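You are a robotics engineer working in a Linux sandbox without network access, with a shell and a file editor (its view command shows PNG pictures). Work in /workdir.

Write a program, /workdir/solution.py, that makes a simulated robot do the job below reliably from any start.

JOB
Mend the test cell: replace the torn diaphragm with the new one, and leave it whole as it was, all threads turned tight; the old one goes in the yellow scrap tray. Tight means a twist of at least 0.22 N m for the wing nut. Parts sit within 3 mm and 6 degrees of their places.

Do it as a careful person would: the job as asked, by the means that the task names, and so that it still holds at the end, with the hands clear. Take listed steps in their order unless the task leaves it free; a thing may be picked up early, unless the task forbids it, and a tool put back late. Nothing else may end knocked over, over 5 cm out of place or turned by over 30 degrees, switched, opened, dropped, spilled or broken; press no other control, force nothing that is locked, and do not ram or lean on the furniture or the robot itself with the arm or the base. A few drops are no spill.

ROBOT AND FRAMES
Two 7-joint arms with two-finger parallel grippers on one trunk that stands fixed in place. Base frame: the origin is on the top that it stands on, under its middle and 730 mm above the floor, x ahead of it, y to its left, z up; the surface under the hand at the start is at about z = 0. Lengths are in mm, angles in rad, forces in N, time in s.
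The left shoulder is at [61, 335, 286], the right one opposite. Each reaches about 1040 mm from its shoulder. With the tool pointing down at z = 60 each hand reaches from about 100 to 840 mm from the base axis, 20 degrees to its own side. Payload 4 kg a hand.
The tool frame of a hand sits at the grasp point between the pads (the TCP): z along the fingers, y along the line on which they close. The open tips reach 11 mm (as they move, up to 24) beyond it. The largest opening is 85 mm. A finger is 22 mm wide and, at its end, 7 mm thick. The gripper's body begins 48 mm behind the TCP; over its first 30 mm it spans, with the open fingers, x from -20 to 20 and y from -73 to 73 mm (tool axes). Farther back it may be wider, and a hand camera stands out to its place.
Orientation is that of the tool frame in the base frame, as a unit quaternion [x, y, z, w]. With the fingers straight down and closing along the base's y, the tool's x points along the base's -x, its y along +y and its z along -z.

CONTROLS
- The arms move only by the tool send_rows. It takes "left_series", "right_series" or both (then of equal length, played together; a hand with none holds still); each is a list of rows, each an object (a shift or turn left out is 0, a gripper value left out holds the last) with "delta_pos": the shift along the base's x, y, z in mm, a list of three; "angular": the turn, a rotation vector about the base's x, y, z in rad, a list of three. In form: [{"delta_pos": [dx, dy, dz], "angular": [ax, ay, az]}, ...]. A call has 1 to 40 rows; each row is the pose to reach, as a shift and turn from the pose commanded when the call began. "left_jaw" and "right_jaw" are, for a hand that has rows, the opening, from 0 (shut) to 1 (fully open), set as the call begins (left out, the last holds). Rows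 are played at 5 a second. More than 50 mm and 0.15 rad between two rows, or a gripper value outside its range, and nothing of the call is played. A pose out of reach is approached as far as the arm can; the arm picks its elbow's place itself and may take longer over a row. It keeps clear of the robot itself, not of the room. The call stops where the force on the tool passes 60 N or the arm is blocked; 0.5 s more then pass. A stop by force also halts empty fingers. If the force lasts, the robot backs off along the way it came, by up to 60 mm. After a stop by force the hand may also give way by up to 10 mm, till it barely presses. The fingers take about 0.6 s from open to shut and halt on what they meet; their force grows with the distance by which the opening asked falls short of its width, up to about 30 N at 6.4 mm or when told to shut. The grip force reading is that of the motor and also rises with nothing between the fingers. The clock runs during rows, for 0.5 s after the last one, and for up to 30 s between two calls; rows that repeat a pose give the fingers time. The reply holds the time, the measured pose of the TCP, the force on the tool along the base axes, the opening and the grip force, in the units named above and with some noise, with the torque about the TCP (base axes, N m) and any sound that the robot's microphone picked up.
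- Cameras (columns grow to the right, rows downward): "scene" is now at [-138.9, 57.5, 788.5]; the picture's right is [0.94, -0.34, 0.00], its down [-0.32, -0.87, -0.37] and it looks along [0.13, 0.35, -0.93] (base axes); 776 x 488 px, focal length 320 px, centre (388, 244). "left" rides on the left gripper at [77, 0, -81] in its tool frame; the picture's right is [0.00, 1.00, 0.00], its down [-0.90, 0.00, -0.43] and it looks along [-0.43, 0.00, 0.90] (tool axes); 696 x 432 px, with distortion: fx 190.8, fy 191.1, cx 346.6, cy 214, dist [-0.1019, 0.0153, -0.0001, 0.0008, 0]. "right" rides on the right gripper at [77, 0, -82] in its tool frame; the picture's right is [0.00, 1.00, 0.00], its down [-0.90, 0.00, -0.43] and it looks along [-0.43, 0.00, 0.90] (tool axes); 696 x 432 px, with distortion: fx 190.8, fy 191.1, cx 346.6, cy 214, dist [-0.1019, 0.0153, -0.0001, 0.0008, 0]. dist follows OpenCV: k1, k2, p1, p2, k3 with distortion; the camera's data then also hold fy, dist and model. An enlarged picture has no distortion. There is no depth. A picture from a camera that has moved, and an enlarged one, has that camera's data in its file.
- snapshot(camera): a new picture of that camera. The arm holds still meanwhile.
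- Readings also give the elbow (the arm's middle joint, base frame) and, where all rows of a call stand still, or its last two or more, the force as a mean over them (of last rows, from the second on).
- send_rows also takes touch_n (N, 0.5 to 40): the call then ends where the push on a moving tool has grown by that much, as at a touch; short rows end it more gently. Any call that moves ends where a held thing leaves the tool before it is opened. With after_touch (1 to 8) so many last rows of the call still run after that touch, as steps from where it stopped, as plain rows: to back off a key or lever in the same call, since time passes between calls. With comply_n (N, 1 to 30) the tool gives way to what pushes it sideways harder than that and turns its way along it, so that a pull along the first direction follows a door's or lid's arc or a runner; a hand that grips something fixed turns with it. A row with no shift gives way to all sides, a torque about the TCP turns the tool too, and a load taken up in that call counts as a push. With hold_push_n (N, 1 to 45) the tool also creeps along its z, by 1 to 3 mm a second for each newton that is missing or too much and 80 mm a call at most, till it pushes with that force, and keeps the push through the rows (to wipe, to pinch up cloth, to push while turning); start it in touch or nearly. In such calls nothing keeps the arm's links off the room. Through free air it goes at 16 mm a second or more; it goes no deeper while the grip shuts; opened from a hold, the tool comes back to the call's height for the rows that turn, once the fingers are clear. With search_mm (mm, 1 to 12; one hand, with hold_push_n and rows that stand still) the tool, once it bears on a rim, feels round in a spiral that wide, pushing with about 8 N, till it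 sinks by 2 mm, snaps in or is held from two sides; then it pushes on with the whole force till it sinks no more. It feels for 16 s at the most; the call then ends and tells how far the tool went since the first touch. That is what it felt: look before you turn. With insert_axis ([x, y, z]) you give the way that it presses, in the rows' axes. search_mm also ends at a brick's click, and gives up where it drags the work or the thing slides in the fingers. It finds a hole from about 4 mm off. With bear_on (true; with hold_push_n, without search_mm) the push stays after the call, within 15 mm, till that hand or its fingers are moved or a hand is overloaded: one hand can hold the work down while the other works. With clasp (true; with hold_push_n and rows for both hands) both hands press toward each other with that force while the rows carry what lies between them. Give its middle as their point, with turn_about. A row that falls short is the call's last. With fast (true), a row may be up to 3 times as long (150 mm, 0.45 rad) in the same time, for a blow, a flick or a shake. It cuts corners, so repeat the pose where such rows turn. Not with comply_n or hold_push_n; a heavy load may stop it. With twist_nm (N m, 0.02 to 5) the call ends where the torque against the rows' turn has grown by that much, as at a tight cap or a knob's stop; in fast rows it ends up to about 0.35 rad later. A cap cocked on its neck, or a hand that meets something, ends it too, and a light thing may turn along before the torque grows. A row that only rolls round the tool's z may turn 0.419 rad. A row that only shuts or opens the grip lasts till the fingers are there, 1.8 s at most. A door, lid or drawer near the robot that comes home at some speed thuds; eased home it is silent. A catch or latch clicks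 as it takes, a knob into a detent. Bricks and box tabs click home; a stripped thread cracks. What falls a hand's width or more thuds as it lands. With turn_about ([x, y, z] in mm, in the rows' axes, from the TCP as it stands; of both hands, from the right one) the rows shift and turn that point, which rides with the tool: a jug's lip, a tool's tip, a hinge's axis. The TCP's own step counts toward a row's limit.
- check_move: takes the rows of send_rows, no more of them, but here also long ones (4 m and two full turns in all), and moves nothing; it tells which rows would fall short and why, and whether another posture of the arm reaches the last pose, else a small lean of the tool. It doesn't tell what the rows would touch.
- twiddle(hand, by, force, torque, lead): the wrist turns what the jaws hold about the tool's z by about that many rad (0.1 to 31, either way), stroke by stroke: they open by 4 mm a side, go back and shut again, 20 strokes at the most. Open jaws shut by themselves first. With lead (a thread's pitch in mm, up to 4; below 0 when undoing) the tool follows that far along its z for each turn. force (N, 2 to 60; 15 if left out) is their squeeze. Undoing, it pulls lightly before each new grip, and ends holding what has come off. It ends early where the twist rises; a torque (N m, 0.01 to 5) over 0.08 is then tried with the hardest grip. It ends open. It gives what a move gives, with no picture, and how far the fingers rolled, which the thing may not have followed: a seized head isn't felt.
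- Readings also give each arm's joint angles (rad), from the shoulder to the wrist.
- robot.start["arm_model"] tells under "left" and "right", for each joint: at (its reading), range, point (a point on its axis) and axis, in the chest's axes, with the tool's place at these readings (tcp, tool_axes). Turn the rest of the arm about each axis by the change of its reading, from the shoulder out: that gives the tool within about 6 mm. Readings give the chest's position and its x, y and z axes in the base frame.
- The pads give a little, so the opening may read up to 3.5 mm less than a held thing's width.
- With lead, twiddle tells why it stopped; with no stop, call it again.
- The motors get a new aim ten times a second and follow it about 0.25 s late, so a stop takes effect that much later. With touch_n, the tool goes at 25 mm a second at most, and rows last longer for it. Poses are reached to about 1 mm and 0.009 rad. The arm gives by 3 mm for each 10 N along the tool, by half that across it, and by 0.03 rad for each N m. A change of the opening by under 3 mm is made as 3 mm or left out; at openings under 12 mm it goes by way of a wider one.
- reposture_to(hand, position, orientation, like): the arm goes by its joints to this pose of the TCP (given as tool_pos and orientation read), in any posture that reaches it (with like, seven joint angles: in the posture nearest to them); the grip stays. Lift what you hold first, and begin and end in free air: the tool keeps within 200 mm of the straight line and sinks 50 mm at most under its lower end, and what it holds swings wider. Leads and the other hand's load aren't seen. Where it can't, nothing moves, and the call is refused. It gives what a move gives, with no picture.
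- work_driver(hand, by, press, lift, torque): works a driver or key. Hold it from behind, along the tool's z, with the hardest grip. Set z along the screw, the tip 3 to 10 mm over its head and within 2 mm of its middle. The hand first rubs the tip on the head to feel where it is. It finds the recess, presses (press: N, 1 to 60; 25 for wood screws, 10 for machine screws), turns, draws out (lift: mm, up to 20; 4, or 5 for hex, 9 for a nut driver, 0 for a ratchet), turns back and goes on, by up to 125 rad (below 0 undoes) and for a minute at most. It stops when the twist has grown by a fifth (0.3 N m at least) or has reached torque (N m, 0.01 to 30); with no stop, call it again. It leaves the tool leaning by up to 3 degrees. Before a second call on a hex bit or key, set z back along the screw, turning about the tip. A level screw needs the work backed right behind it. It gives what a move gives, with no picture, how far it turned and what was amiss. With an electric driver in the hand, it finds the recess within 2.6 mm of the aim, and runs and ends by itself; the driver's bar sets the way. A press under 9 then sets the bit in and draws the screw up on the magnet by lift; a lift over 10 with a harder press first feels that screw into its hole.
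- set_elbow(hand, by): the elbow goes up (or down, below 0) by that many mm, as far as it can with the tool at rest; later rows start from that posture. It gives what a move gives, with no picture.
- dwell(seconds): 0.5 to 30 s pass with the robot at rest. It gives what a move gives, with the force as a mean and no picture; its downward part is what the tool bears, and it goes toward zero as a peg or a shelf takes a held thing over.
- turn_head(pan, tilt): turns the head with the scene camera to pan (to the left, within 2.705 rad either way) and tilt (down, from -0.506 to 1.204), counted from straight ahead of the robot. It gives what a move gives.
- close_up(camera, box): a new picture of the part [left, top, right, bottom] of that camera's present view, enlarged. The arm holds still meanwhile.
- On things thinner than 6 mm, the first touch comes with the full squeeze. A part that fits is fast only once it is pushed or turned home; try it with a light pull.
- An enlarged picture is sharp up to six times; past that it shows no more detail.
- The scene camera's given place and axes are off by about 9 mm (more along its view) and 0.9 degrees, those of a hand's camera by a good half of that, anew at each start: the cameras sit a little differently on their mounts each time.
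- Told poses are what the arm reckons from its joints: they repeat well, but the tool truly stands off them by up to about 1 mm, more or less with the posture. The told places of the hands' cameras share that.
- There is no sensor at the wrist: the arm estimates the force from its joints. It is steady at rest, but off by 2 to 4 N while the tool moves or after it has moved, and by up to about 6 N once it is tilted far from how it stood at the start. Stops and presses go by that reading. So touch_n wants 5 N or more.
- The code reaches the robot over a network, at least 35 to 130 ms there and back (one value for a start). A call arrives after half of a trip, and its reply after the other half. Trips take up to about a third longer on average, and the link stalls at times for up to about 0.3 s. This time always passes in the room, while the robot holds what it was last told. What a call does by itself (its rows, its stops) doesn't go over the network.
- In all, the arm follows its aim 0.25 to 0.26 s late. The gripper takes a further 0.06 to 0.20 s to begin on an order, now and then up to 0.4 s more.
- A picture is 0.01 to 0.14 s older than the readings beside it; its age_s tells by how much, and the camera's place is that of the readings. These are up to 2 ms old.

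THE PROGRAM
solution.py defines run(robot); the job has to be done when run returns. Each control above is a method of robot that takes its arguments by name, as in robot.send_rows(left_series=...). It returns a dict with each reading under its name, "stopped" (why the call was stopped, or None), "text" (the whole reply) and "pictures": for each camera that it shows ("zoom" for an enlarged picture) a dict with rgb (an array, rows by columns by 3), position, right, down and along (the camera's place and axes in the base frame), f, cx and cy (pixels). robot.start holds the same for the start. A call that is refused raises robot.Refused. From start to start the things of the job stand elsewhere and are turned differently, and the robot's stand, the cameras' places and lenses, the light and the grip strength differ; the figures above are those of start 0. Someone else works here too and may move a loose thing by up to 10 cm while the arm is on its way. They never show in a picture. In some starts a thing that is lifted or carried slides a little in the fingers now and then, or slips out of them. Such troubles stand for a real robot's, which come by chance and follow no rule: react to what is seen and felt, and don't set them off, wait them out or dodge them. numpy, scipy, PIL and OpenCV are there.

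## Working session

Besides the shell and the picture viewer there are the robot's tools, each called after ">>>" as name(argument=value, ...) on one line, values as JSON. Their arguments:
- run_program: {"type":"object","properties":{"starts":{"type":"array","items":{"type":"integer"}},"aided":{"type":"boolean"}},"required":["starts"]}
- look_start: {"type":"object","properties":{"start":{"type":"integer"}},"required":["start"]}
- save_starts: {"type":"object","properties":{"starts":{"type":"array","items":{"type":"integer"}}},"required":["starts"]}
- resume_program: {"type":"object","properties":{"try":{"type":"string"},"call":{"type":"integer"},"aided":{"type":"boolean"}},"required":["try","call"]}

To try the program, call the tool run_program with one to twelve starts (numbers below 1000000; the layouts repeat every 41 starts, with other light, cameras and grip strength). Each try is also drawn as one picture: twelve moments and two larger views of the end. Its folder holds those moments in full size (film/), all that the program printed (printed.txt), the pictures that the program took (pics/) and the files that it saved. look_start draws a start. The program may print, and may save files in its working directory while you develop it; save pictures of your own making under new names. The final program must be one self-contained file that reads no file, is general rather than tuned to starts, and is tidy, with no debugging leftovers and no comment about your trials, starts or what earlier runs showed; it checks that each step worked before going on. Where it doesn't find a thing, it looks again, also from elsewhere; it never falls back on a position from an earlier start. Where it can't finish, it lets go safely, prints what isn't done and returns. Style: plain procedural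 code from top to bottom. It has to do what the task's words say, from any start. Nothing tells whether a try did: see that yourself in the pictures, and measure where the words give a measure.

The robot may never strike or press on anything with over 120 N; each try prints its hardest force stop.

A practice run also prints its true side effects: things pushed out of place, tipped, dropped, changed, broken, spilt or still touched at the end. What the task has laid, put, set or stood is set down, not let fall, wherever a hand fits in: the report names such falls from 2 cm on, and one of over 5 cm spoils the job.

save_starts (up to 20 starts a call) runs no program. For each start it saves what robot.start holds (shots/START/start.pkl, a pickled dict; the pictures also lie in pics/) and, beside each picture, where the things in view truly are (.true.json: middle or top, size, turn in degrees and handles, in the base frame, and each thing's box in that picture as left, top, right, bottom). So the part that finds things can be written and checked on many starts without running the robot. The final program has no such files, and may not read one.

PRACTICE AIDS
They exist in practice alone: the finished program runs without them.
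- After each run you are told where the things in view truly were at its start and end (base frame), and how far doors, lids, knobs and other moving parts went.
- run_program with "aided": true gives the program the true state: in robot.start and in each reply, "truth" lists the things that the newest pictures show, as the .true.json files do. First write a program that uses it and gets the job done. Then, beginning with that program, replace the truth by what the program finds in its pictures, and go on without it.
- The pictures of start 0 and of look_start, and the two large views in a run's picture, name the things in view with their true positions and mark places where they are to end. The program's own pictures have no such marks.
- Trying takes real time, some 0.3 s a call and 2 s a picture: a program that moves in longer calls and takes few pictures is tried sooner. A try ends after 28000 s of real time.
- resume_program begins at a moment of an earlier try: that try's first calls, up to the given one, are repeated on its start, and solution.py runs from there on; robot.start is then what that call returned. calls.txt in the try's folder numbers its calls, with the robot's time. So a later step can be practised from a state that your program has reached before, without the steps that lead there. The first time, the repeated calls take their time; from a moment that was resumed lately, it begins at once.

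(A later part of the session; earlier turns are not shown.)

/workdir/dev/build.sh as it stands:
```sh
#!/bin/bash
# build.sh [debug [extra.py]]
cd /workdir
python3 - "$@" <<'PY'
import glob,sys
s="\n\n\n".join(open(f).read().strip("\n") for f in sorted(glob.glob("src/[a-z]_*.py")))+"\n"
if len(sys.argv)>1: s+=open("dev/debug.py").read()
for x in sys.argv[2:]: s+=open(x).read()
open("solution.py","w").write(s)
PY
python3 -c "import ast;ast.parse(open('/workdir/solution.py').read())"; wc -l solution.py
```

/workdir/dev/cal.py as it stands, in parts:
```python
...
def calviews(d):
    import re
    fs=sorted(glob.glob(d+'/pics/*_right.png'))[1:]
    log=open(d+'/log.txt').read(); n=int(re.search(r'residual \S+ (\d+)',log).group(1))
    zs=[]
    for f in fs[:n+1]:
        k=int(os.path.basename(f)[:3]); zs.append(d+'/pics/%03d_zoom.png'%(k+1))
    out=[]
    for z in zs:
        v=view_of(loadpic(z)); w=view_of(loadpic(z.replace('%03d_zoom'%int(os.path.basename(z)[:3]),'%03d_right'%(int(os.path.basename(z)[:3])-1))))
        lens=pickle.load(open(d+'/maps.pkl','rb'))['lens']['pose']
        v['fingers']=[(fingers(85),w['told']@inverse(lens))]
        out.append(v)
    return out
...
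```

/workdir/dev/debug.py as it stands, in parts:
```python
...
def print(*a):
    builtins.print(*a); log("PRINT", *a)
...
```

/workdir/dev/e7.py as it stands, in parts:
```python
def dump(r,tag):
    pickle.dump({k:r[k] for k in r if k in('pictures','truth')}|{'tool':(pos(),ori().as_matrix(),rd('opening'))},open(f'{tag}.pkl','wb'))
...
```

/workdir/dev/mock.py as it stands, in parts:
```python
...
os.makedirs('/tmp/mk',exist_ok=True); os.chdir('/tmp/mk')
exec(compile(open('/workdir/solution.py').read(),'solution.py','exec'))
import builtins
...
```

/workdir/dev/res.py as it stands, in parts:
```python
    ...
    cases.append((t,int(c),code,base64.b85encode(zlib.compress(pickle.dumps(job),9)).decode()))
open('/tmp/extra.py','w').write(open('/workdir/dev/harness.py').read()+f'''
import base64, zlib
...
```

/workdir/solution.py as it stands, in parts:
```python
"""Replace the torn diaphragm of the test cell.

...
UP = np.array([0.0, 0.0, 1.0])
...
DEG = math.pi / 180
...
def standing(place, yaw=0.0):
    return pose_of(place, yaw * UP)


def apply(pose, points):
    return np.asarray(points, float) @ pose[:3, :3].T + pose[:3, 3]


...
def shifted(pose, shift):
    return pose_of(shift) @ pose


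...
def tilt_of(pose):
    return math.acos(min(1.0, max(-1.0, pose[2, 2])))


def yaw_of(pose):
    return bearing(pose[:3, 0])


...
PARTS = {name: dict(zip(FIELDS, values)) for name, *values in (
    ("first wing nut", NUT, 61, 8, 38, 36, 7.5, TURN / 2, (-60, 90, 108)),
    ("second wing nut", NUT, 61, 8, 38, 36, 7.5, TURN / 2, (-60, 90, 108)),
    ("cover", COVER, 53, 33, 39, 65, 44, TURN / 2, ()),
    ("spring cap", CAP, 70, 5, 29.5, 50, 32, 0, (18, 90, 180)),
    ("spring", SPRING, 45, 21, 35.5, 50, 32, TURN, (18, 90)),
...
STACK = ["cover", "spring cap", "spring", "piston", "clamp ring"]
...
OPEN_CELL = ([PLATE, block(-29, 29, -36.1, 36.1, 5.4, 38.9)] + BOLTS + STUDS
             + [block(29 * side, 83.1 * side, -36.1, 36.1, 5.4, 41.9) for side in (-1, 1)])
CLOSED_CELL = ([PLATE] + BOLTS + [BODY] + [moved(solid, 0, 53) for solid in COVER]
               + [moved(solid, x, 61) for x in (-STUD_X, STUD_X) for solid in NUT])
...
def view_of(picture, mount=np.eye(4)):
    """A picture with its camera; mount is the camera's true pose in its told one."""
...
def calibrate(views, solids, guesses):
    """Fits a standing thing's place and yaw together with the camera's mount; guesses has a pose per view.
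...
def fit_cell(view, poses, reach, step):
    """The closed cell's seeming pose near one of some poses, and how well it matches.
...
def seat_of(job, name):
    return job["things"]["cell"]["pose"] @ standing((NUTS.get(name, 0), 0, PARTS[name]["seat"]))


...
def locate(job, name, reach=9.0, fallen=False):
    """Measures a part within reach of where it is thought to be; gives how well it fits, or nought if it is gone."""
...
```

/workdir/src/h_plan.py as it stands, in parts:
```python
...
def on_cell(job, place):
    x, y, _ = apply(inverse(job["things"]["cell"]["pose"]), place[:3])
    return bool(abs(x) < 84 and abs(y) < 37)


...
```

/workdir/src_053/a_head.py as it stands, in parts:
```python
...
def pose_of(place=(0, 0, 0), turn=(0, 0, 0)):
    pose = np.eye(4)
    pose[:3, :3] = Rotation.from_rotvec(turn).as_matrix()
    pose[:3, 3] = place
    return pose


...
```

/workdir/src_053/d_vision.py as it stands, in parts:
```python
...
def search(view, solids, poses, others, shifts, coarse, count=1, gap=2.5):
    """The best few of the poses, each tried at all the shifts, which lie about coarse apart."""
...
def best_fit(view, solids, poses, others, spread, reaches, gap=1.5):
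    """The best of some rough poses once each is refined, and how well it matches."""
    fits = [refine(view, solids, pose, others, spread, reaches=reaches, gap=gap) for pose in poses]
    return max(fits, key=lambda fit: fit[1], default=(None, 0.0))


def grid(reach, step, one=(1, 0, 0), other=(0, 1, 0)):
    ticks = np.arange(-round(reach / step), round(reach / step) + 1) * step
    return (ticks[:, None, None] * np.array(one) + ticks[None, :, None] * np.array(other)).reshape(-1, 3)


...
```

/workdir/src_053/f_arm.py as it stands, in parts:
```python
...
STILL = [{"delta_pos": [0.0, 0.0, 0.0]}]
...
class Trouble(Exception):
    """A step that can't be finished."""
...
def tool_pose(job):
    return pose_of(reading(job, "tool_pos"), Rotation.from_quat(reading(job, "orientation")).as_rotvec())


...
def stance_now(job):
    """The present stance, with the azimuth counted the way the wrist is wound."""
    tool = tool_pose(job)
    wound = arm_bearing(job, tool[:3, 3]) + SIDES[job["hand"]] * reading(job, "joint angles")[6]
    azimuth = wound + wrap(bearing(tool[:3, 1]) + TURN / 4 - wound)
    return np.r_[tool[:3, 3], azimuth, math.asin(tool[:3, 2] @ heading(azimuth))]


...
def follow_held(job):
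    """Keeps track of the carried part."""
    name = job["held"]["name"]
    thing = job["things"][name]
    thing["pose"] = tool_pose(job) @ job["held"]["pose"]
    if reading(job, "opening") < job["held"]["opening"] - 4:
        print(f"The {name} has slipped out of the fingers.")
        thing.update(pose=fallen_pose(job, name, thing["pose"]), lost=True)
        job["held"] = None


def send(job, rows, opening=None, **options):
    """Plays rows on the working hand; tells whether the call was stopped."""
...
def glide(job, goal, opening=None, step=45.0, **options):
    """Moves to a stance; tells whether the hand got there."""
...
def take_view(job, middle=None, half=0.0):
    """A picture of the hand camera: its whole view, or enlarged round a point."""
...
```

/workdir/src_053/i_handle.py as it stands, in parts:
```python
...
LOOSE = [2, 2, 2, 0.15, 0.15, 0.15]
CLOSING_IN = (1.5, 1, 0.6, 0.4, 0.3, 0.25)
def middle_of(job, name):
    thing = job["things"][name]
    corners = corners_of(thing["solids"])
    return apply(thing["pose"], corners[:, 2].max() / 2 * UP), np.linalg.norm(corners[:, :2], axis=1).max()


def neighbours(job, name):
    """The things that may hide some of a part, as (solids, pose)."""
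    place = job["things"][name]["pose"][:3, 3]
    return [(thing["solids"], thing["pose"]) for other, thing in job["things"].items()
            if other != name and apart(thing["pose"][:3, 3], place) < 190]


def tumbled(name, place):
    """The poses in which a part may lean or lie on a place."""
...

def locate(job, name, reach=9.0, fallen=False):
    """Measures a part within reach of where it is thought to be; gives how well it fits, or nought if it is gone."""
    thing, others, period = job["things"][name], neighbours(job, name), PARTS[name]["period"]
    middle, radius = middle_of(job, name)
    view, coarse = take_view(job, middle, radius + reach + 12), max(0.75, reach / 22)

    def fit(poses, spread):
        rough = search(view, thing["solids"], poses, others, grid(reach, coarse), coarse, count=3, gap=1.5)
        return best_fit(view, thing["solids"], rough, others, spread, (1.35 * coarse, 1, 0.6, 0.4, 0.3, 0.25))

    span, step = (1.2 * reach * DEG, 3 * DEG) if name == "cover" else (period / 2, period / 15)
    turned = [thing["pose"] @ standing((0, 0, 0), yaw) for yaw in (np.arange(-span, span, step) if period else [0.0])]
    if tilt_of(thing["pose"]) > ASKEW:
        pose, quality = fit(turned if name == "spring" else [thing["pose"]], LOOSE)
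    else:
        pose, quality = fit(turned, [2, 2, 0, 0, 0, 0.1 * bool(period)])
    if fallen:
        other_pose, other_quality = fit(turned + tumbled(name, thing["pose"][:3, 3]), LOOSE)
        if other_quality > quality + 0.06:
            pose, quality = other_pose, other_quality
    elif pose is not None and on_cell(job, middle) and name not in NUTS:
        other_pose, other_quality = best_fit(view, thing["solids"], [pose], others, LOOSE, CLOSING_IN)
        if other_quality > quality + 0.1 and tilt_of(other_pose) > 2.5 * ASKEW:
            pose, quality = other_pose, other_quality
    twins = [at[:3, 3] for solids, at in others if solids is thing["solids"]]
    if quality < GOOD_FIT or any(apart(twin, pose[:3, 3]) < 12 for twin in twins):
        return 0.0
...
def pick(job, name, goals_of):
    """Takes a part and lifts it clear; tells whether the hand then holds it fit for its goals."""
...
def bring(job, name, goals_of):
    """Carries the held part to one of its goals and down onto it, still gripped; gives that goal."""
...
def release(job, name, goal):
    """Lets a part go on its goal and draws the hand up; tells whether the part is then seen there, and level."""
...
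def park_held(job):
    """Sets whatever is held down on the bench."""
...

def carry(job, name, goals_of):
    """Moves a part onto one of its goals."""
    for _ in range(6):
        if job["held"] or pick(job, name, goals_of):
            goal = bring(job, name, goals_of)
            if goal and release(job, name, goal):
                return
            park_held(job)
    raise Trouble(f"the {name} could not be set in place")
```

```bash
cd /workdir; python3 - <<'E'
import cv2,numpy as np
ns=[263,268,276,281,285,291,296,301,305,315,326,357]
ims=[]
for n in ns:
    im=cv2.imread(f'runs/053_start302/pics/{n}_zoom.png'); im=cv2.resize(im,(400,400),interpolation=cv2.INTER_AREA); cv2.putText(im,str(n),(4,20),0,0.7,(0,255,255),2); ims.append(im)
cv2.imwrite('pics/m.png',np.vstack([np.hstack(ims[i:i+4]) for i in range(0,12,4)]))
E
sed -n '185,226p' runs/053_start302/calls.txt | tr '\n' ';'
```

```text
185 399.1 s send_rows;186 403.8 s send_rows;187 405.6 s send_rows;188 410.3 s send_rows;189 411.1 s send_rows;190 411.9 s send_rows;191 413.3 s send_rows;192 418.1 s send_rows;193 419.6 s send_rows;194 424.4 s send_rows;195 425.2 s send_rows;196 425.9 s send_rows;197 427.4 s send_rows;198 432.1 s send_rows;199 433.7 s send_rows;200 438.4 s send_rows;201 439.2 s send_rows;202 439.3 s close_up;203 440.2 s send_rows;204 442.8 s send_rows;205 443.8 s send_rows;206 444.5 s check_move;207 447.3 s send_rows;208 448.1 s send_rows;209 448.2 s close_up;210 449.3 s send_rows;211 450.3 s send_rows;212 451.3 s send_rows;213 453.4 s send_rows;214 455.0 s send_rows;215 456.2 s send_rows;216 456.3 s close_up;217 457.2 s check_move;218 458.4 s send_rows;219 461.1 s send_rows;220 463.1 s send_rows;221 466.6 s reposture_to;222 468.1 s check_move;223 468.2 s check_move;224 470.1 s send_rows;225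 470.2 s close_up;226 472.8 s send_rows;
```

View /workdir/pics/m.png

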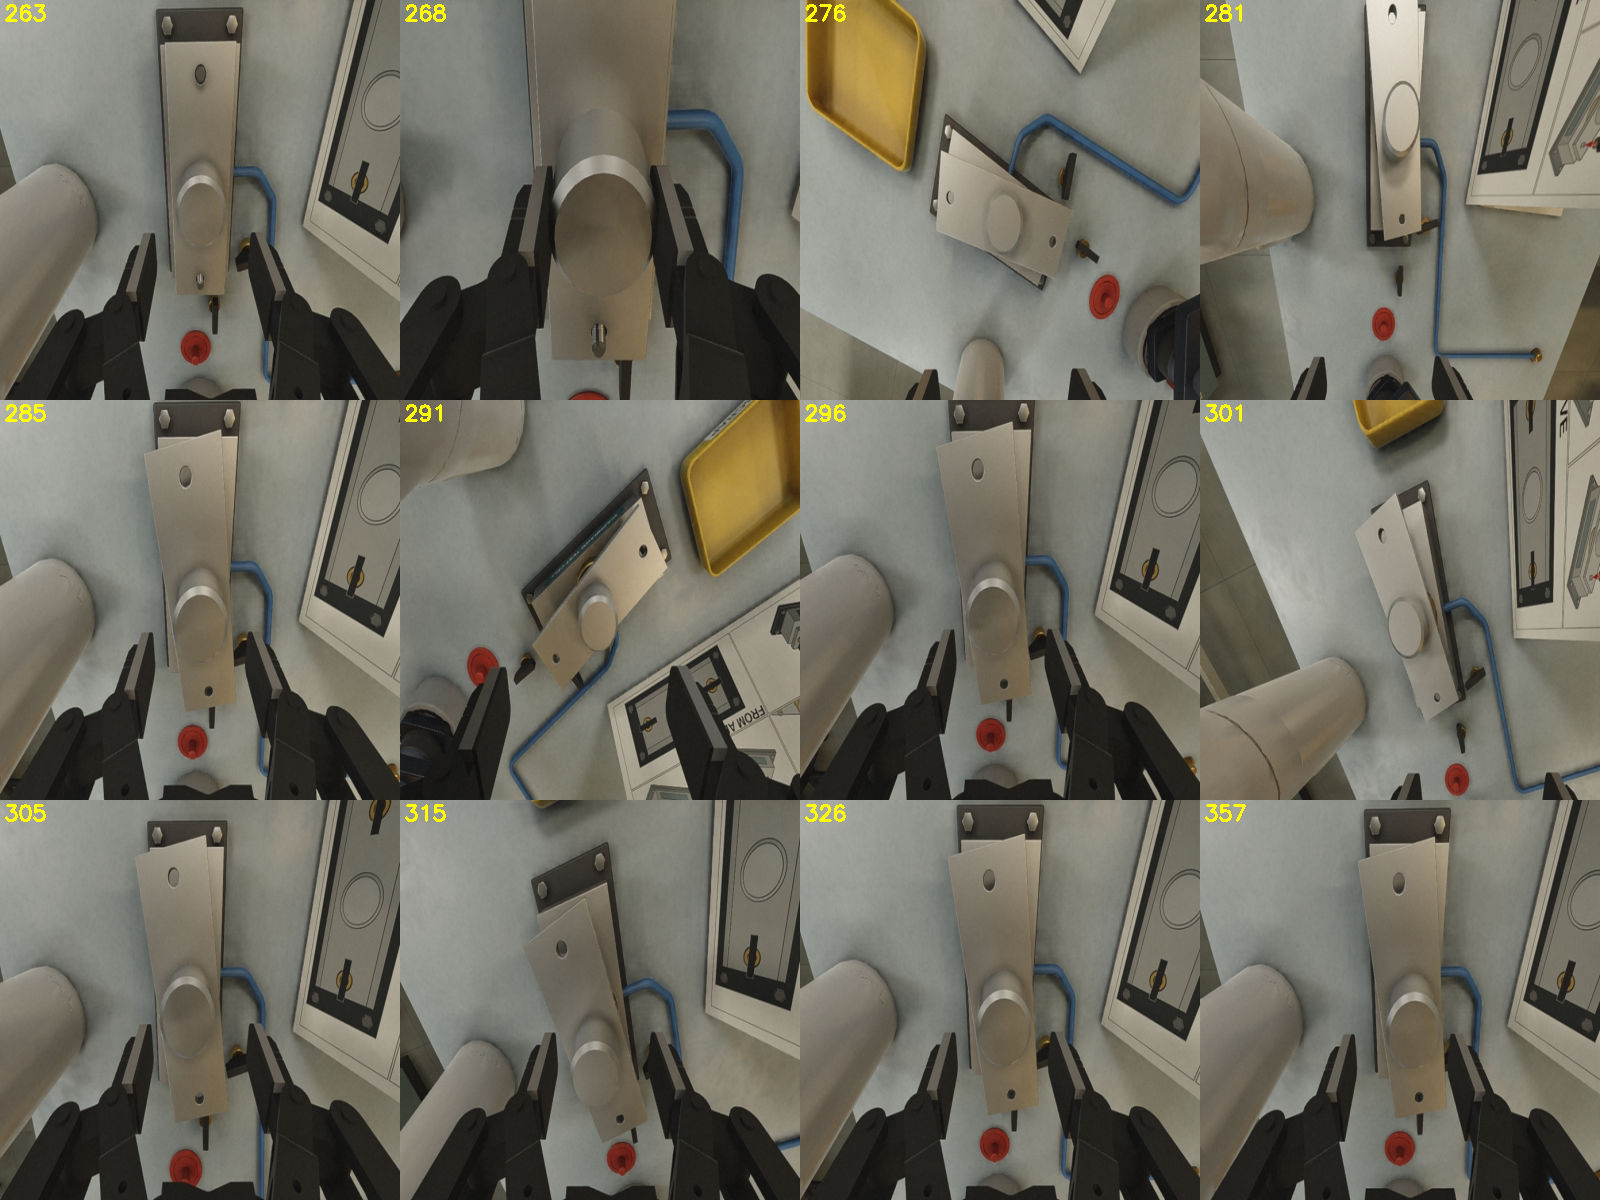

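```bash
cd /workdir; cat src/d_vision.py; cat dev/debug.py
```

```text
# ------------------------------------------------------------------ vision

def view_of(picture, mount=np.eye(4)):
    """A picture with its camera; mount is the camera's true pose in its told one."""
    told = np.eye(4)
    told[:3] = np.stack([picture[key] for key in ("right", "down", "along", "position")], 1)
    told[:3, :3] = Rotation.from_matrix(told[:3, :3]).as_matrix()
    return {"told": told, "pose": told @ mount, "rgb": np.asarray(picture["rgb"]), "dist": picture.get("dist"),
            "focal": np.array([picture["f"], picture.get("fy", picture["f"])]),
            "centre": np.array([picture["cx"], picture["cy"]]), "fingers": [], "slopes": {}}


def project(view, points):
    local = apply(inverse(view["pose"]), points)
    flat = local[..., :2] / np.maximum(local[..., 2:], 1e-3)
    if view["dist"] is not None:
        k1, k2, p1, p2, k3 = view["dist"]
        flat = np.clip(flat, -9, 9)
        x, y = flat[..., 0], flat[..., 1]
        r2 = x * x + y * y
        gain = 1 + r2 * (k1 + r2 * (k2 + r2 * k3))
        flat = np.stack([x * gain + 2 * p1 * x * y + p2 * (r2 + 2 * x * x),
                         y * gain + p1 * (r2 + 2 * y * y) + 2 * p2 * x * y], -1)
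    return flat * view["focal"] + view["centre"] - 0.5


def in_frame(view, pixels, margin=4):
    rows, columns = view["rgb"].shape[:2]
    return ((pixels >= margin) & (pixels < np.array([columns, rows]) - margin)).all(-1)


def pixels_per_mm(view, point):
    return view["focal"][0] / max(30.0, apply(inverse(view["pose"]), point)[2])


def pick_up(image, pixels):
    """The image's values at any array of pixel places."""
    flat = np.clip(pixels, -5, 5000).astype(np.float32).reshape(-1, pixels.shape[-2], 2)
    values = [cv2.remap(image, flat[i:i + 30000], None, cv2.INTER_LINEAR) for i in range(0, len(flat), 30000)]
    return np.concatenate(values).reshape(pixels.shape[:-1] + image.shape[2:])


def slopes(view, blur):
    """The picture's structure tensor, in units of its own grain."""
    blur = max(1.0, round(blur * 2) / 2)
    if blur not in view["slopes"]:
        smooth = cv2.GaussianBlur(np.log(view["rgb"].astype(np.float32) + 25), (0, 0), blur)
        dx, dy = (cv2.Sobel(smooth, cv2.CV_32F, *order) for order in ((1, 0), (0, 1)))
        tensor = np.stack([(dx * dx).sum(2), (dx * dy).sum(2), (dy * dy).sum(2)], 2)
        grain = max(np.median(tensor[::3, ::3, 0] + tensor[::3, ::3, 2]), (0.03 / blur) ** 2)
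        view["slopes"][blur] = tensor / np.float32(grain)
    return view["slopes"][blur]


def edge_strength(tensor, pixels, normals):
    """How much steeper the picture is across an edge than along it."""
    xx, xy, yy = np.moveaxis(pick_up(tensor, pixels), -1, 0)
    nx, ny = normals[..., 0], normals[..., 1]
    across = np.maximum(xx * nx * nx + 2 * xy * nx * ny + yy * ny * ny, 0)
    return np.maximum(np.sqrt(across) - 1.5 * np.sqrt(np.maximum(xx + yy - across, 0)), 0)


def seen_edges(view, solids, pose, others, gap):
    """The part's edge points and directions, in its own frame, that show in the view."""
    eye = view["pose"][:3, 3]
    lines = [outline(solid, apply(inverse(pose), eye), gap) for solid in solids]
    points, runs = (np.concatenate(column) for column in zip(*lines))
    keep = in_frame(view, project(view, apply(pose, points)))
    points, runs = points[keep], runs[keep]
    keep = ~hidden(apply(pose, points), eye, [(solids, pose)] + list(others) + view["fingers"])
    return points[keep], runs[keep]


def edges_in_picture(view, pose, points, runs):
    pixels = project(view, apply(pose, points))
    ahead = unit(project(view, apply(pose, points + 0.1 * runs)) - pixels)
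    return pixels, ahead[:, ::-1] * (1, -1)


def edge_offsets(view, pixels, normals, reach):
    """For each edge point, the way to the likeliest edge within reach, and a weight."""
    steps = np.linspace(-1, 1, 33) * max(2.0 * reach, 2.5)
    strength = edge_strength(slopes(view, reach / 4), pixels[:, None] + normals[:, None] * steps[:, None],
                             normals[:, None])
    before, here, after = strength[:, :-2], strength[:, 1:-1], strength[:, 2:]
    merit = (here >= before) * (here > after) * here / (here + 4) * np.exp(-0.5 * (steps[1:-1] / max(reach, 1)) ** 2)
    best = np.arange(len(pixels)), merit.argmax(1)
    bend = np.minimum(before[best] - 2 * here[best] + after[best], -1e-6)
    offsets = steps[1:-1][best[1]] + np.clip((before[best] - after[best]) / (2 * bend), -1, 1) * (steps[1] - steps[0])
    return offsets, merit[best] * (here[best] > 1.5)


def nudged(pose, step, frame):
    """The pose shifted and turned by six numbers in the axes of a frame."""
    return frame @ pose_of(step[:3], step[3:]) @ inverse(frame) @ pose


def fit_step(rows, offsets, weights, reach, total, spread):
    """One robust least-squares step; spread is how far each number may stray from zero."""
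    step = np.zeros(len(spread))
    for _ in range(4):
        weight = weights / (1 + ((offsets - rows @ step) / (0.5 * reach)) ** 2) ** 2 / reach ** 2
        step = np.linalg.solve(rows.T @ (rows * weight[:, None]) + np.diag(spread ** -2.0),
                               rows.T @ (weight * offsets) - total / spread ** 2)
    return step


def refine(view, solids, pose, others, spread, frame=None, reaches=(1.0, 0.6, 0.4, 0.3, 0.25), gap=1.5):
    """Draws the part's edges onto those of the picture; gives the pose and how well they match."""
    frame = pose if frame is None else frame
    spread = np.maximum(spread, 1e-6)
    total = np.zeros(6)
    scale = pixels_per_mm(view, pose[:3, 3])
    for i, reach in enumerate(reaches):
        now = nudged(pose, total, frame)
        if i in (0, len(reaches) // 2):
            points, runs = seen_edges(view, solids, now, others, gap)
        if len(points) < 12:
            return now, 0.0
        pixels, normals = edges_in_picture(view, now, points, runs)
        offsets, weights = edge_offsets(view, pixels, normals, reach * scale)
        rows = np.stack([((project(view, apply(nudged(pose, total + step, frame), points)) - pixels) * normals).sum(1)
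                         for step in 1e-4 * np.eye(6)], 1) / 1e-4
        total += fit_step(rows, offsets, weights, max(reach * scale, 1.0), total, spread)
    now = nudged(pose, total, frame)
    offsets, weights = edge_offsets(view, *edges_in_picture(view, now, points, runs), 0.25 * scale)
    return now, float(np.mean(weights * (np.abs(offsets) < max(0.4 * scale, 1.0))))


def search(view, solids, poses, others, shifts, coarse, count=1, gap=2.5):
    """The best few of the poses, each tried at all the shifts, which lie about coarse apart."""
    found = []
    for pose in poses:
        points, runs = seen_edges(view, solids, pose, others, gap)
        if len(points) < 12:
            continue
        normals = edges_in_picture(view, pose, points, runs)[1]
        tensor = slopes(view, 0.6 * coarse * pixels_per_mm(view, pose[:3, 3]))
        strength = edge_strength(tensor, project(view, apply(pose, points) + shifts[:, None]), normals)
        scores = (strength / (strength + 4)).mean(1)
        for _ in range(count):
            best = scores.argmax()
            found.append((float(scores[best]), shifted(pose, shifts[best])))
            scores[np.linalg.norm(shifts - shifts[best], axis=1) < 2.5 * coarse] = -1
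    return [pose for _, pose in sorted(found, key=lambda pair: -pair[0])[:count]]


def best_fit(view, solids, poses, others, spread, reaches, gap=1.5):
    """The best of some rough poses once each is refined, and how well it matches."""
    fits = [refine(view, solids, pose, others, spread, reaches=reaches, gap=gap) for pose in poses]
    return max(fits, key=lambda fit: fit[1], default=(None, 0.0))


def grid(reach, step, one=(1, 0, 0), other=(0, 1, 0)):
    ticks = np.arange(-round(reach / step), round(reach / step) + 1) * step
    return (ticks[:, None, None] * np.array(one) + ticks[None, :, None] * np.array(other)).reshape(-1, 3)


def calibrate(views, solids, guesses):
    """Fits a standing thing's place and yaw together with the camera's mount; guesses has a pose per view.

    Gives the thing's pose, the mount, and how well the views then match."""
    spread = np.array([1e3, 1e3, 1e3, 6, 6, 8, 0.012, 0.012, 0.012])
    numbers = np.r_[guesses[-1][:2, 3], yaw_of(guesses[-1]), np.zeros(6)]

    def arrange(values):
        for view in views:
            view["pose"] = view["told"] @ pose_of(values[3:6], values[6:])
        return standing((values[0], values[1], 0), values[2])

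    def misfit(values):
        pose = arrange(values)
        return np.concatenate([((project(view, apply(pose, points)) - targets) * normals).sum(1)
                               for view, (points, targets, normals) in zip(views, matches)]
                              + [0.3 * (values / spread)[3:]])

    for reaches in ((1, 0.7, 0.5), (2, 1.5, 1, 0.7, 0.5), (0.7, 0.5, 0.4)):
        matches = []
        for view, guess in zip(views, guesses):
            pose = refine(view, solids, guess, [], [3, 3, 3, 0.01, 0.01, 0.03], reaches=reaches, gap=3.0)[0]
            points, runs = seen_edges(view, solids, pose, [], 3.0)
            pixels, normals = edges_in_picture(view, pose, points, runs)
            scale = pixels_per_mm(view, pose[:3, 3])
            offsets, weights = edge_offsets(view, pixels, normals, 0.4 * scale)
            matches.append((points, pixels + offsets[:, None] * normals, normals * weights[:, None] ** 0.5 / scale))
        numbers = least_squares(misfit, numbers, loss="soft_l1", f_scale=0.15,
                                x_scale=[1, 1, 0.01, 1, 1, 1, 0.01, 0.01, 0.01]).x
        guesses = [arrange(numbers)] * len(views)
    qualities = [refine(view, solids, guesses[0], [], np.zeros(6), reaches=(0.3,), gap=3.0)[1] for view in views]
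    return guesses[0], pose_of(numbers[3:6], numbers[6:]), np.median(qualities)


def edge_profiles(view, pose, points, runs):
    """How the picture's edge strength runs across each of a part's edge points, scaled for comparing."""
    pixels, normals = edges_in_picture(view, pose, points, runs)
    scale = pixels_per_mm(view, pose[:3, 3])
    steps = np.linspace(-1.8, 1.8, 19)[:, None] * scale
    strength = edge_strength(slopes(view, 0.25 * scale), pixels[:, None] + normals[:, None] * steps, normals[:, None])
    strength = strength / (strength + 4)
    return unit((strength - strength.mean(1, keepdims=True)).ravel())




# ======================= development wrapper =======================
import builtins, pickle, traceback, time as _time
np.set_printoptions(precision=2, suppress=True, linewidth=200)
_L = open("log.txt", "w"); _S = {"n": 0, "depth": 0, "job": None, "checks": 0, "view": None, "q": [], "limit": 10 ** 9}
def log(*a):
    builtins.print(" " * _S["depth"], *a, file=_L); _L.flush()
def print(*a):
    builtins.print(*a); log("PRINT", *a)
def _safe(f):
    def g(*a):
        try: return f(*a)
        except Exception: log("DEBUGERR", traceback.format_exc()[-400:])
    return g
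_TN = {"first wing nut": "wing nut", "second wing nut": "wing nut", "cover": "cell cover", "tray": "scrap tray"}
@_safe
def _logcall(name, k, r):
    job = _S["job"]; h = job["hand"] if job else "right"
    if name == "check_move":
        _S["checks"] += 1
        if "fall short" in r["text"] and job:
            rr = k[h + "_series"][-1]; tp = tool_pose(job)
            y = Rotation.from_rotvec(rr["angular"]).as_matrix() @ tp[:3, :3]
            log("  #%d CHK" % _S["n"], len(k[h + "_series"]), tp[:3, 3] + rr["delta_pos"], "az%.0f lean%.0f" % ((bearing(y[:, 1]) / DEG + 270) % 360 - 180, math.acos(-y[2, 2] * .99999) / DEG), r["text"].replace("\n", " ")[:260])
    elif name in ("send_rows", "set_elbow", "reposture_to"):
        extra = [l for l in r["text"].split("\n") if not l.startswith(("left", "right", "chest", "head", "time", "hardest", "stops so"))]
        extra += ["SHORT " + l[:150] for l in r["text"].split("\n") if l.startswith(("left", "right")) and "short" in l]
        y = Rotation.from_quat(r[h + "_orientation"]).as_matrix()
        log("  #%d %s t%.0f" % (_S["n"], name[:4] + str(len(k.get(h + "_series", []))), r["time"]), np.array(r[h + "_tool_pos"]), "az%.1f" % ((bearing(y[:, 1]) / DEG + 270) % 360 - 180),
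            "F", r[h + "_wrist_force"], "Tz", r[h + "_ft_torque"][2], "o", r[h + "_opening"], "e%.0f j3 %.2f j7 %.2f" % (r[h + "_elbow"][2], r[h + "_joint angles"][2], r[h + "_joint angles"][6]),
            {a: b for a, b in k.items() if a in ("touch_n", "twist_nm")} or "", " ".join(extra)[:190])
    if "truth" in r and r.get("pictures") and job:
        _S["truth"] = r["truth"]
        seen = _S.setdefault("seen", {})
        for t in r["truth"]:
            if "centre" not in t or "tilt" not in t: continue
            old = seen.setdefault(t["name"], [])
            if not any(np.linalg.norm(np.subtract(t["centre"], o["centre"])) < 4 and abs(t["tilt"] - o["tilt"]) < 3 for o in old):
                if (old and np.linalg.norm(np.subtract(t["centre"], reading(job, "tool_pos"))) > 45) or t["tilt"] > 2:
                    log("  #%d TRUTH" % _S["n"], t["name"], t["centre"], "yaw", t["yaw"], "tilt", t["tilt"])
                old.append(t)
class _Robot:
    def __init__(s, r): s.r = r; s.start = r.start; s.Refused = r.Refused
    def __getattr__(s, name):
        def f(**k):
            _S["n"] += 1
            if _S["n"] > _S["limit"]: raise Trouble("call limit of the test")
            try: r = getattr(s.r, name)(**k)
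            except s.r.Refused as x:
                log("#%d REFUSED" % _S["n"], name, x); raise
            _logcall(name, k, r)
            return r
        return f
def _truth(job, name, pose):
    out = []
    for t in _S.get("truth") or []:
        if t["name"] == _TN.get(name, name):
            sol = job["things"][name]["solids"]
            c = apply(pose, max(s["corners"][:, 2].max() for s in sol) / 2 * UP)
            d = c - np.array(t["centre"])
            out.append((float(np.linalg.norm(d)), "err %s yaw %.1f true %s tilt %s/%.1f" % (d, yaw_of(pose) / DEG, t.get("yaw"), t.get("tilt"), tilt_of(pose) / DEG)))
    return min(out)[1] if out else ""
def _state(job):
    return {k: v for k, v in job.items() if k not in ("robot", "readings", "lens", "places", "ground", "bare", "lots")} | {"readings": {k: v for k, v in job["readings"].items() if k not in ("pictures", "arm_model")}}
_QUIET = ("measure_twist", "strays", "locate", "measure_sag", "tray_has_moved", "plan_taking", "plan_stroke", "comes_off", "note_grip")
@_safe
def _before(name, job, label):
    if name in ("carry", "unscrew", "start_thread", "reach_nut", "clear_away"):
        pickle.dump(_state(job) | {"truth": _S.get("truth")}, open("s%04d_%s.pkl" % (_S["n"], name), "wb"))
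    if name not in _QUIET: log(">", name, label, "#%d" % _S["n"])
@_safe
def _after(name, job, a, r, label, c0, t0):
    more = ""
    if name == "locate":
        pose = job["things"][a[0]]["pose"]
        more = "q %s at %s %s" % (_S["q"], pose[:3, 3], _truth(job, a[0], pose))
    if name == "measure_sag":
        more = "%s in hand %s %s" % (job["held"]["name"], job["held"]["pose"][:3, 3], _truth(job, job["held"]["name"], tool_pose(job) @ job["held"]["pose"]))
    if name == "note_grip": more = "in hand %s n%d" % (job["held"]["pose"][:3, 3], len(job["held"]["edges"][0]))
    if name == "tray_has_moved": more = str(job["things"]["tray"]["pose"][:3, 3])
    if name == "lower_onto" and job["held"]: more = "off goal %s" % (job["things"][job["held"]["name"]]["pose"][:3, 3] - a[0]["pose"][:3, 3])
    if name in ("locate", "measure_sag", "note_grip"):
        v = dict(_S["view"], slopes={}); v["rgb"] = cv2.imencode(".jpg", np.ascontiguousarray(v["rgb"]), [1, 95])[1]
        pickle.dump({"view": v, "state": _state(job), "truth": _S.get("truth"), "args": a if name != "measure_sag" else ()}, open("v%04d_%s.pkl" % (_S["n"], name), "wb"))
    if name == "cell_seen_from_above": more = "q %s" % _S["q"]
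    if name in ("survey", "allot_parking"):
        pickle.dump({k: job[k] for k in ("lens", "places", "ground", "bare", "lots")}, open("maps.pkl", "wb"))
    if name == "allot_parking": more = str({n: (l["pose"][:2, 3].round(), round(l["lean"] / DEG)) for n, l in job["lots"].items()}) + " MISSING " + str([n for n in ORDER[:7] if n not in job["lots"]])
    if name == "strays": more = str([p[:2, 3].round() for p in r])
    if name == "survey":
        more = str({n: (job["things"][n]["pose"][:3, 3], round(yaw_of(job["things"][n]["pose"]) / DEG, 1)) for n in ("cell", "tray", "new diaphragm")}) + str(job["mount"][:3, 3])
    if name == "run_down": more = "z %.2f" % job["things"][a[0]]["pose"][2, 3]
    show = (r[0], r[2]) if name == "plan_taking" and r else np.round(r, 3) if isinstance(r, (float, np.floating)) else (r["pose"][:3, 3] if isinstance(r, dict) else r if isinstance(r, (bool, np.bool_)) else r is not None)
    if True:
        log("<", name, label, "#%d" % _S["n"], show, more, "checks %d cpu %.1f" % (_S["checks"] - c0, _time.process_time() - t0))
def _trace(name):
    f = globals()[name]
    def g(job, *a, **k):
        _S["job"] = job
        label = [x for x in a if isinstance(x, str)] + [x.__name__ for x in a if callable(x)]
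        c0, t0 = _S["checks"], _time.process_time(); _S["q"] = []
        _before(name, job, label)
        _S["depth"] += 1
        try: r = f(job, *a, **k)
        finally: _S["depth"] -= 1
        _after(name, job, a, r, label, c0, t0)
        return r
    globals()[name] = g
for _n in ("survey cell_seen_from_above measure_cell carry pick bring release lower_onto locate measure_sag measure_twist note_grip tray_has_moved over_cell plan_taking unscrew plan_stroke "
           "allot_parking strays view_nut reach_nut comes_off start_thread run_down feels_tight clear_away").split(): _trace(_n)
_take_view = take_view
def take_view(*a):
    _S["view"] = _take_view(*a); return _S["view"]
_refine = refine
def refine(*a, **k):
    r = _refine(*a, **k); _S["q"].append(round(r[1], 2)); return r
_calibrate = calibrate
def calibrate(*a):
    r = _calibrate(*a); log("residual", r[2], len(a[0])); return r
_run = run
def run(robot):
    try: _run(_Robot(robot))
    except Exception:
        log(traceback.format_exc()); builtins.print("CRASH, see log")
```

```bash
cd /workdir; cat runs/053_start302/pics/276_zoom.json; cat > dev/off302.py <<'E'
import json,sys,time,cv2,numpy as np,pickle,os
exec(open('/workdir/solution.py').read())
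np.set_printoptions(precision=2,suppress=True)
D='/workdir/runs/053_start302/pics/'
def pic(n):
    p=json.load(open(D+n+'.json')); p['rgb']=cv2.imread(D+n+'.png')[...,::-1].copy(); return p
cell=standing((226,226,0),45*DEG)
if not os.path.exists('/tmp/m302.pkl'):
    close=[view_of(pic('%03d_zoom'%n)) for n in (16,21,26,30,35,40,45)]
    g=[fit_cell(v,[cell],36,2)[0] for v in close]
    pickle.dump(calibrate(close,CLOSED_CELL,g),open('/tmp/m302.pkl','wb'))
cell,mount,q=pickle.load(open('/tmp/m302.pkl','rb')); print(cell[:3,3],q)
lens=np.eye(4); lens[:3]=np.array([[0,1,0],[-.9026,0,-.4305],[-.4305,0,.9026],[77,0,-82]]).T
job={'things':{'cell':{'solids':OPEN_CELL,'pose':cell}}}
for name in STACK+['torn diaphragm']: job['things'][name]=dict(PARTS[name],pose=seat_of(job,name))
def show(n,o):
    v=view_of(pic('%03d_zoom'%n),mount); full=view_of(pic('275_right')); 
    globals()['take_view']=lambda *a:v
    return v
def rep(q):
    p=job['things']['cover']['pose']; return 'q %.2f mid %s yaw %.1f tilt %.1f'%(q,apply(p,19*UP),yaw_of(p)/DEG,tilt_of(p)/DEG)
for look,near in ((276,285),(281,285),(291,296),(301,305),(310,315),(321,326),(331,336),(341,346),(351,357)):
    for h in eval(sys.argv[1]):
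        job['things']['cover']['pose']=shifted(seat_of(job,'cover'),h*UP); show(look,85); t=time.time()
        q=locate(job,'cover',45,fallen=True); a=rep(q)
        show(near,65); q=locate(job,'cover') if q else 0
        print(look,h,a,'|',rep(q),'%.0fs'%(time.time()-t),flush=True)
E
python3 dev/off302.py "(0,16)"
```

```text
{"position": [250.5, 216.0, 322.0], "right": [-0.3632, -0.9317, -0.0026], "down": [-0.8407, 0.3265, 0.432], "along": [-0.4016, 0.1591, -0.9019], "f": 319.6, "cx": 341.0, "cy": 358.6, "age_s": 0.076}[225.85 226.2    0.  ] 0.5681541531744942
276 0 q 0.00 mid [225.85 226.2   72.  ] yaw 44.9 tilt 0.0 | q 0.00 mid [225.85 226.2   72.  ] yaw 44.9 tilt 0.0 13s
276 16 q 0.45 mid [224.06 223.01  88.  ] yaw 54.4 tilt 0.0 | q 0.40 mid [223.97 222.34  88.  ] yaw 54.5 tilt 0.0 11s
281 0 q 0.47 mid [223.88 222.06  72.66] yaw 54.1 tilt 3.0 | q 0.00 mid [223.88 222.06  72.66] yaw 54.1 tilt 3.0 13s
281 16 q 0.73 mid [224.42 223.28  88.  ] yaw 54.1 tilt 0.0 | q 0.40 mid [223.98 222.36  88.  ] yaw 54.5 tilt 0.0 13s
291 0 q 0.33 mid [225.53 216.33  75.35] yaw 53.5 tilt 2.8 | q 0.00 mid [225.53 216.33  75.35] yaw 53.5 tilt 2.8 14s
291 16 q 0.47 mid [224.1  222.99  88.  ] yaw 54.3 tilt 0.0 | q 0.36 mid [224.13 222.6   88.  ] yaw 54.7 tilt 0.0 15s
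301 0 q 0.32 mid [231.08 214.53  73.24] yaw 45.1 tilt 9.3 | q 0.00 mid [231.08 214.53  73.24] yaw 45.1 tilt 9.3 16s
301 16 q 0.49 mid [224.29 223.42  88.  ] yaw 54.5 tilt 0.0 | q 0.40 mid [223.88 222.73  88.  ] yaw 54.5 tilt 0.0 15s
310 0 q 0.31 mid [251.57 233.38  72.  ] yaw 45.0 tilt 0.0 | q 0.00 mid [251.57 233.38  72.  ] yaw 45.0 tilt 0.0 19s
310 16 q 0.41 mid [224.2  223.35  88.  ] yaw 54.4 tilt 0.0 | q 0.37 mid [224.03 222.69  88.  ] yaw 54.5 tilt 0.0 18s
321 0 q 0.35 mid [223.43 224.55  72.  ] yaw 55.1 tilt 0.0 | q 0.00 mid [223.43 224.55  72.  ] yaw 55.1 tilt 0.0 14s
321 16 q 0.54 mid [224.23 223.22  88.  ] yaw 54.4 tilt 0.0 | q 0.41 mid [223.94 222.59  88.  ] yaw 54.4 tilt 0.0 13s
331 0 q 0.32 mid [219.76 228.44  72.  ] yaw 54.4 tilt 0.0 | q 0.00 mid [219.76 228.44  72.  ] yaw 54.4 tilt 0.0 15s
331 16 q 0.52 mid [223.95 223.45  88.  ] yaw 54.4 tilt 0.0 | q 0.41 mid [223.92 222.59  88.  ] yaw 54.4 tilt 0.0 15s
341 0 q 0.40 mid [229.44 218.06  72.  ] yaw 54.2 tilt 0.0 | q 0.00 mid [229.44 218.06  72.  ] yaw 54.2 tilt 0.0 13s
341 16 q 0.69 mid [224.57 222.76  88.  ] yaw 54.2 tilt 0.0 | q 0.35 mid [224.18 222.61  88.  ] yaw 54.5 tilt 0.0 13s
351 0 q 0.34 mid [218.24 230.48  72.  ] yaw 54.5 tilt 0.0 | q 0.00 mid [218.24 230.48  72.  ] yaw 54.5 tilt 0.0 14s
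351 16 q 0.65 mid [224.11 223.73  88.  ] yaw 54.5 tilt 0.0 | q 0.42 mid [223.98 222.72  88.  ] yaw 54.5 tilt 0.0 14s
```

```bash
cd /workdir; python3 - <<'E'
p='src/i_handle.py'; s=open(p).read()
old=s[s.index("def locate(job"):s.index("    span, step = (1.2")]
new='''def propped(poses):
    """Each of the cover's poses, also with one end or both resting on something."""
    return [shifted(pose @ pose_of(turn=(0, pitch * DEG, 0)), height * UP)
            for pose, height, pitch in itertools.product(poses, (0, 16, 32), (-16, -8, 0, 8, 16))]


def locate(job, name, reach=9.0, fallen=False):
    """Measures a part within reach of where it is thought to be; gives how well it fits, or nought if it is gone."""
    thing, others, period = job["things"][name], neighbours(job, name), PARTS[name]["period"]
    middle, radius = middle_of(job, name)
    view = take_view(job, middle, radius + reach + 12)

    def fit(poses, spread, coarse=max(0.75, reach / 22), gap=1.5):
        rough = search(view, thing["solids"], poses, others, grid(reach, coarse), coarse, count=3, gap=gap)
        return best_fit(view, thing["solids"], rough, others, spread, (1.35 * coarse, 1, 0.6, 0.4, 0.3, 0.25))

'''
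s=s.replace(old,new)
old='''        other_pose, other_quality = fit(turned + tumbled(name, thing["pose"][:3, 3]), LOOSE)
'''
new='''        other_pose, other_quality = (fit(propped(turned), LOOSE, 3.0, 4.0) if name == "cover"
                                     else fit(turned + tumbled(name, thing["pose"][:3, 3]), LOOSE))
'''
assert old in s; s=s.replace(old,new); open(p,'w').write(s)
E
dev/build.sh; nproc; python3 dev/off302.py "(0,)" & python3 dev/off302.py "(-8,)" > /tmp/o2.txt; wait; cat /tmp/o2.txt
```

```text
1782 solution.py
2
[225.85 226.2    0.  ] 0.5681541531744942
276 0 q 0.40 mid [225.36 224.29  87.37] yaw 54.7 tilt 2.8 | q 0.41 mid [224.05 222.53  88.32] yaw 54.5 tilt 0.5 29s
281 0 q 0.74 mid [224.31 223.25  88.57] yaw 54.1 tilt 0.3 | q 0.40 mid [224.14 222.55  88.57] yaw 54.4 tilt 0.3 35s
291 0 q 0.48 mid [224.09 222.95  87.82] yaw 54.3 tilt 0.7 | q 0.35 mid [223.96 222.56  87.82] yaw 54.3 tilt 0.7 36s
301 0 q 0.50 mid [224.33 223.34  88.24] yaw 54.4 tilt 0.3 | q 0.42 mid [224.01 222.81  88.24] yaw 54.4 tilt 0.3 38s
310 0 q 0.31 mid [251.57 233.38  72.  ] yaw 45.0 tilt 0.0 | q 0.00 mid [251.57 233.38  72.  ] yaw 45.0 tilt 0.0 39s
321 0 q 0.57 mid [223.95 223.26  88.29] yaw 55.0 tilt 1.2 | q 0.42 mid [223.98 222.59  88.11] yaw 54.4 tilt 0.5 31s
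331 0 q 0.53 mid [223.51 223.44  87.08] yaw 54.3 tilt 0.2 | q 0.39 mid [223.65 222.01  87.09] yaw 54.6 tilt 0.2 37s
341 0 q 0.70 mid [224.69 222.73  87.68] yaw 54.3 tilt 0.3 | q 0.35 mid [224.01 222.49  87.68] yaw 54.3 tilt 0.3 31s
351 0 q 0.67 mid [224.22 223.66  88.18] yaw 54.3 tilt 0.4 | q 0.41 mid [224.06 222.76  88.18] yaw 54.6 tilt 0.4 36s
[225.85 226.2    0.  ] 0.5681541531744942
276 -8 q 0.36 mid [224.65 224.96  96.38] yaw 54.2 tilt 6.4 | q 0.00 mid [224.65 224.96  96.38] yaw 54.2 tilt 6.4 29s
281 -8 q 0.60 mid [224.64 223.15  82.35] yaw 54.1 tilt 2.8 | q 0.34 mid [223.28 220.93  84.92] yaw 54.4 tilt 0.9 34s
291 -8 q 0.38 mid [224.52 221.32  83.66] yaw 54.7 tilt 1.2 | q 0.33 mid [223.97 222.44  85.53] yaw 54.5 tilt 2.1 38s
301 -8 q 0.34 mid [223.85 226.62  81.31] yaw 52.6 tilt 5.3 | q 0.27 mid [223.08 223.54  81.8 ] yaw 53.2 tilt 4.9 35s
310 -8 q 0.33 mid [251.78 233.05  64.  ] yaw 45.0 tilt 0.0 | q 0.27 mid [248.64 231.5   64.  ] yaw 44.9 tilt 0.0 35s
321 -8 q 0.52 mid [223.92 223.99  84.03] yaw 55.1 tilt 2.5 | q 0.29 mid [222.79 221.03  85.79] yaw 54.9 tilt 1.8 30s
331 -8 q 0.48 mid [221.53 223.22  83.46] yaw 54.6 tilt 0.9 | q 0.26 mid [222.86 219.46  83.46] yaw 53.7 tilt 0.9 35s
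341 -8 q 0.59 mid [226.38 222.67  84.62] yaw 54.2 tilt 0.5 | q 0.28 mid [223.28 221.34  84.62] yaw 54.4 tilt 0.5 35s
351 -8 q 0.63 mid [223.48 225.2   85.78] yaw 54.0 tilt 0.8 | q 0.33 mid [223.82 221.91  85.77] yaw 54.7 tilt 0.8 35s
```

```bash
cd /workdir; python3 - <<'E'
p='src/i_handle.py'; s=open(p).read()
old='''        return best_fit(view, thing["solids"], rough, others, spread, (1.35 * coarse, 1, 0.6, 0.4, 0.3, 0.25))
'''
new='''        reaches = (*np.arange(1.35 * coarse, 1, -0.5), *CLOSING_IN[1:])
        return best_fit(view, thing["solids"], rough, others, spread, reaches)
'''
assert old in s; s=s.replace(old,new)
s=s.replace("fit(propped(turned), LOOSE, 3.0, 4.0)","fit(propped(turned), 4 * np.array(LOOSE), 3.0, 4.0)")
open(p,'w').write(s)
E
dev/build.sh; python3 dev/off302.py "(0,)" & python3 dev/off302.py "(-8,)" > /tmp/o2.txt; wait; cat /tmp/o2.txt
```

```text
1783 solution.py
[225.85 226.2    0.  ] 0.5681541531744942
276 0 q 0.42 mid [225.   224.74  87.55] yaw 54.7 tilt 2.7 | q 0.41 mid [224.06 222.54  88.33] yaw 54.4 tilt 0.4 29s
281 0 q 0.73 mid [224.29 223.25  88.65] yaw 54.1 tilt 0.3 | q 0.40 mid [224.16 222.56  88.65] yaw 54.3 tilt 0.3 39s
291 0 q 0.47 mid [224.17 222.71  87.42] yaw 54.4 tilt 0.6 | q 0.35 mid [223.75 222.34  87.42] yaw 54.3 tilt 0.6 38s
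301 0 q 0.50 mid [224.32 223.35  88.2 ] yaw 54.4 tilt 0.3 | q 0.43 mid [224.01 222.8   88.2 ] yaw 54.4 tilt 0.3 36s
310 0 q 0.31 mid [251.57 233.38  72.  ] yaw 45.0 tilt 0.0 | q 0.00 mid [251.57 233.38  72.  ] yaw 45.0 tilt 0.0 35s
321 0 q 0.57 mid [223.94 223.31  88.32] yaw 55.0 tilt 1.3 | q 0.42 mid [223.99 222.6   88.13] yaw 54.4 tilt 0.5 29s
331 0 q 0.53 mid [223.45 223.44  86.97] yaw 54.3 tilt 0.2 | q 0.39 mid [223.64 221.97  86.97] yaw 54.6 tilt 0.2 41s
341 0 q 0.70 mid [224.65 222.76  87.78] yaw 54.3 tilt 0.3 | q 0.34 mid [224.07 222.57  87.78] yaw 54.3 tilt 0.3 38s
351 0 q 0.68 mid [224.25 223.61  88.26] yaw 54.3 tilt 0.4 | q 0.41 mid [224.08 222.77  88.26] yaw 54.7 tilt 0.4 49s
[225.85 226.2    0.  ] 0.5681541531744942
276 -8 q 0.41 mid [223.55 224.6   88.84] yaw 54.5 tilt 5.1 | q 0.29 mid [223.28 223.33  88.79] yaw 54.3 tilt 3.5 30s
281 -8 q 0.74 mid [224.29 223.25  88.61] yaw 54.1 tilt 0.3 | q 0.40 mid [224.16 222.55  88.61] yaw 54.4 tilt 0.3 32s
291 -8 q 0.47 mid [224.19 222.54  87.07] yaw 54.3 tilt 0.5 | q 0.34 mid [223.65 222.24  87.07] yaw 54.4 tilt 0.5 38s
301 -8 q 0.50 mid [224.33 223.34  88.23] yaw 54.4 tilt 0.3 | q 0.43 mid [224.   222.81  88.23] yaw 54.4 tilt 0.3 36s
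310 -8 q 0.33 mid [251.78 233.05  64.  ] yaw 45.0 tilt 0.0 | q 0.27 mid [248.64 231.5   64.  ] yaw 44.9 tilt 0.0 32s
321 -8 q 0.57 mid [223.93 223.33  88.26] yaw 55.1 tilt 1.3 | q 0.42 mid [223.98 222.59  88.11] yaw 54.4 tilt 0.5 30s
331 -8 q 0.53 mid [223.39 223.44  86.85] yaw 54.3 tilt 0.2 | q 0.38 mid [223.61 221.93  86.85] yaw 54.6 tilt 0.2 40s
341 -8 q 0.70 mid [224.71 222.73  87.67] yaw 54.3 tilt 0.3 | q 0.35 mid [224.01 222.49  87.66] yaw 54.3 tilt 0.3 36s
351 -8 q 0.68 mid [224.22 223.68  88.16] yaw 54.3 tilt 0.4 | q 0.42 mid [224.06 222.75  88.16] yaw 54.6 tilt 0.4 46s
```

```bash
cd /workdir; python3 - <<'E'
p='src/f_arm.py'; s=open(p).read()
old='''        job["held"] = None


def send('''
new='''        job.update(held=None, jolted=on_cell(job, tool_pose(job)[:3, 3]))


def send('''
assert old in s; open(p,'w').write(s.replace(old,new))
p='src/i_handle.py'; s=open(p).read()
old=s[s.index("def carry(job"):]
new='''def carry(job, name, goals_of):
    """Moves a part onto one of its goals.

    If it drops on the cell on the way to its seat, it is taken off, and the part under it is set in anew."""
    for _ in range(6):
        job["jolted"] = False
        if job["held"] or pick(job, name, goals_of):
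            goal = bring(job, name, goals_of)
            if goal and release(job, name, goal):
                return
            park_held(job)
        if job["jolted"] and goals_of is seat and name in STACK:
            carry(job, name, parking)
            carry(job, (STACK + ["new diaphragm"])[STACK.index(name) + 1], seat)
    raise Trouble(f"the {name} could not be set in place")
'''
open(p,'w').write(s.replace(old,new))
open('dev/harness.py','a').write('''
def drop(job, name, along, across, yaw, lower=0):
    G = globals(); lo = lower_onto
    log("######## DROP", name, along, across, yaw, lower)
    def lo2(job, goal, azimuth):
        G["lower_onto"] = lo
        glide(job, stance_now(job) + np.r_[job["things"]["cell"]["pose"][:3, :3] @ (along, across, 0), yaw * DEG, 0])
        if lower: glide(job, stance_now(job) - (0, 0, lower, 0, 0))
        job["held"]["opening"] = 999
        send(job, STILL * 5, job["things"][name]["opening"])
        return False
    G["lower_onto"] = lo2
    t0 = job["readings"]["time"]
    carry(job, name, seat)
    print("RECOVERED", name, along, across, yaw, "in %.0f s" % (job["readings"]["time"] - t0))
''')
E
python3 dev/res.py 047_start275 483 483 "seen(job); drop(job,'cover',0,0,8); drop(job,'cover',8,5,0); drop(job,'cover',25,0,0)" 048_start275 843 843 "seen(job); drop(job,'cover',0,20,5); drop(job,'cover',10,-35,20)"
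```

```text
2024 solution.py
```

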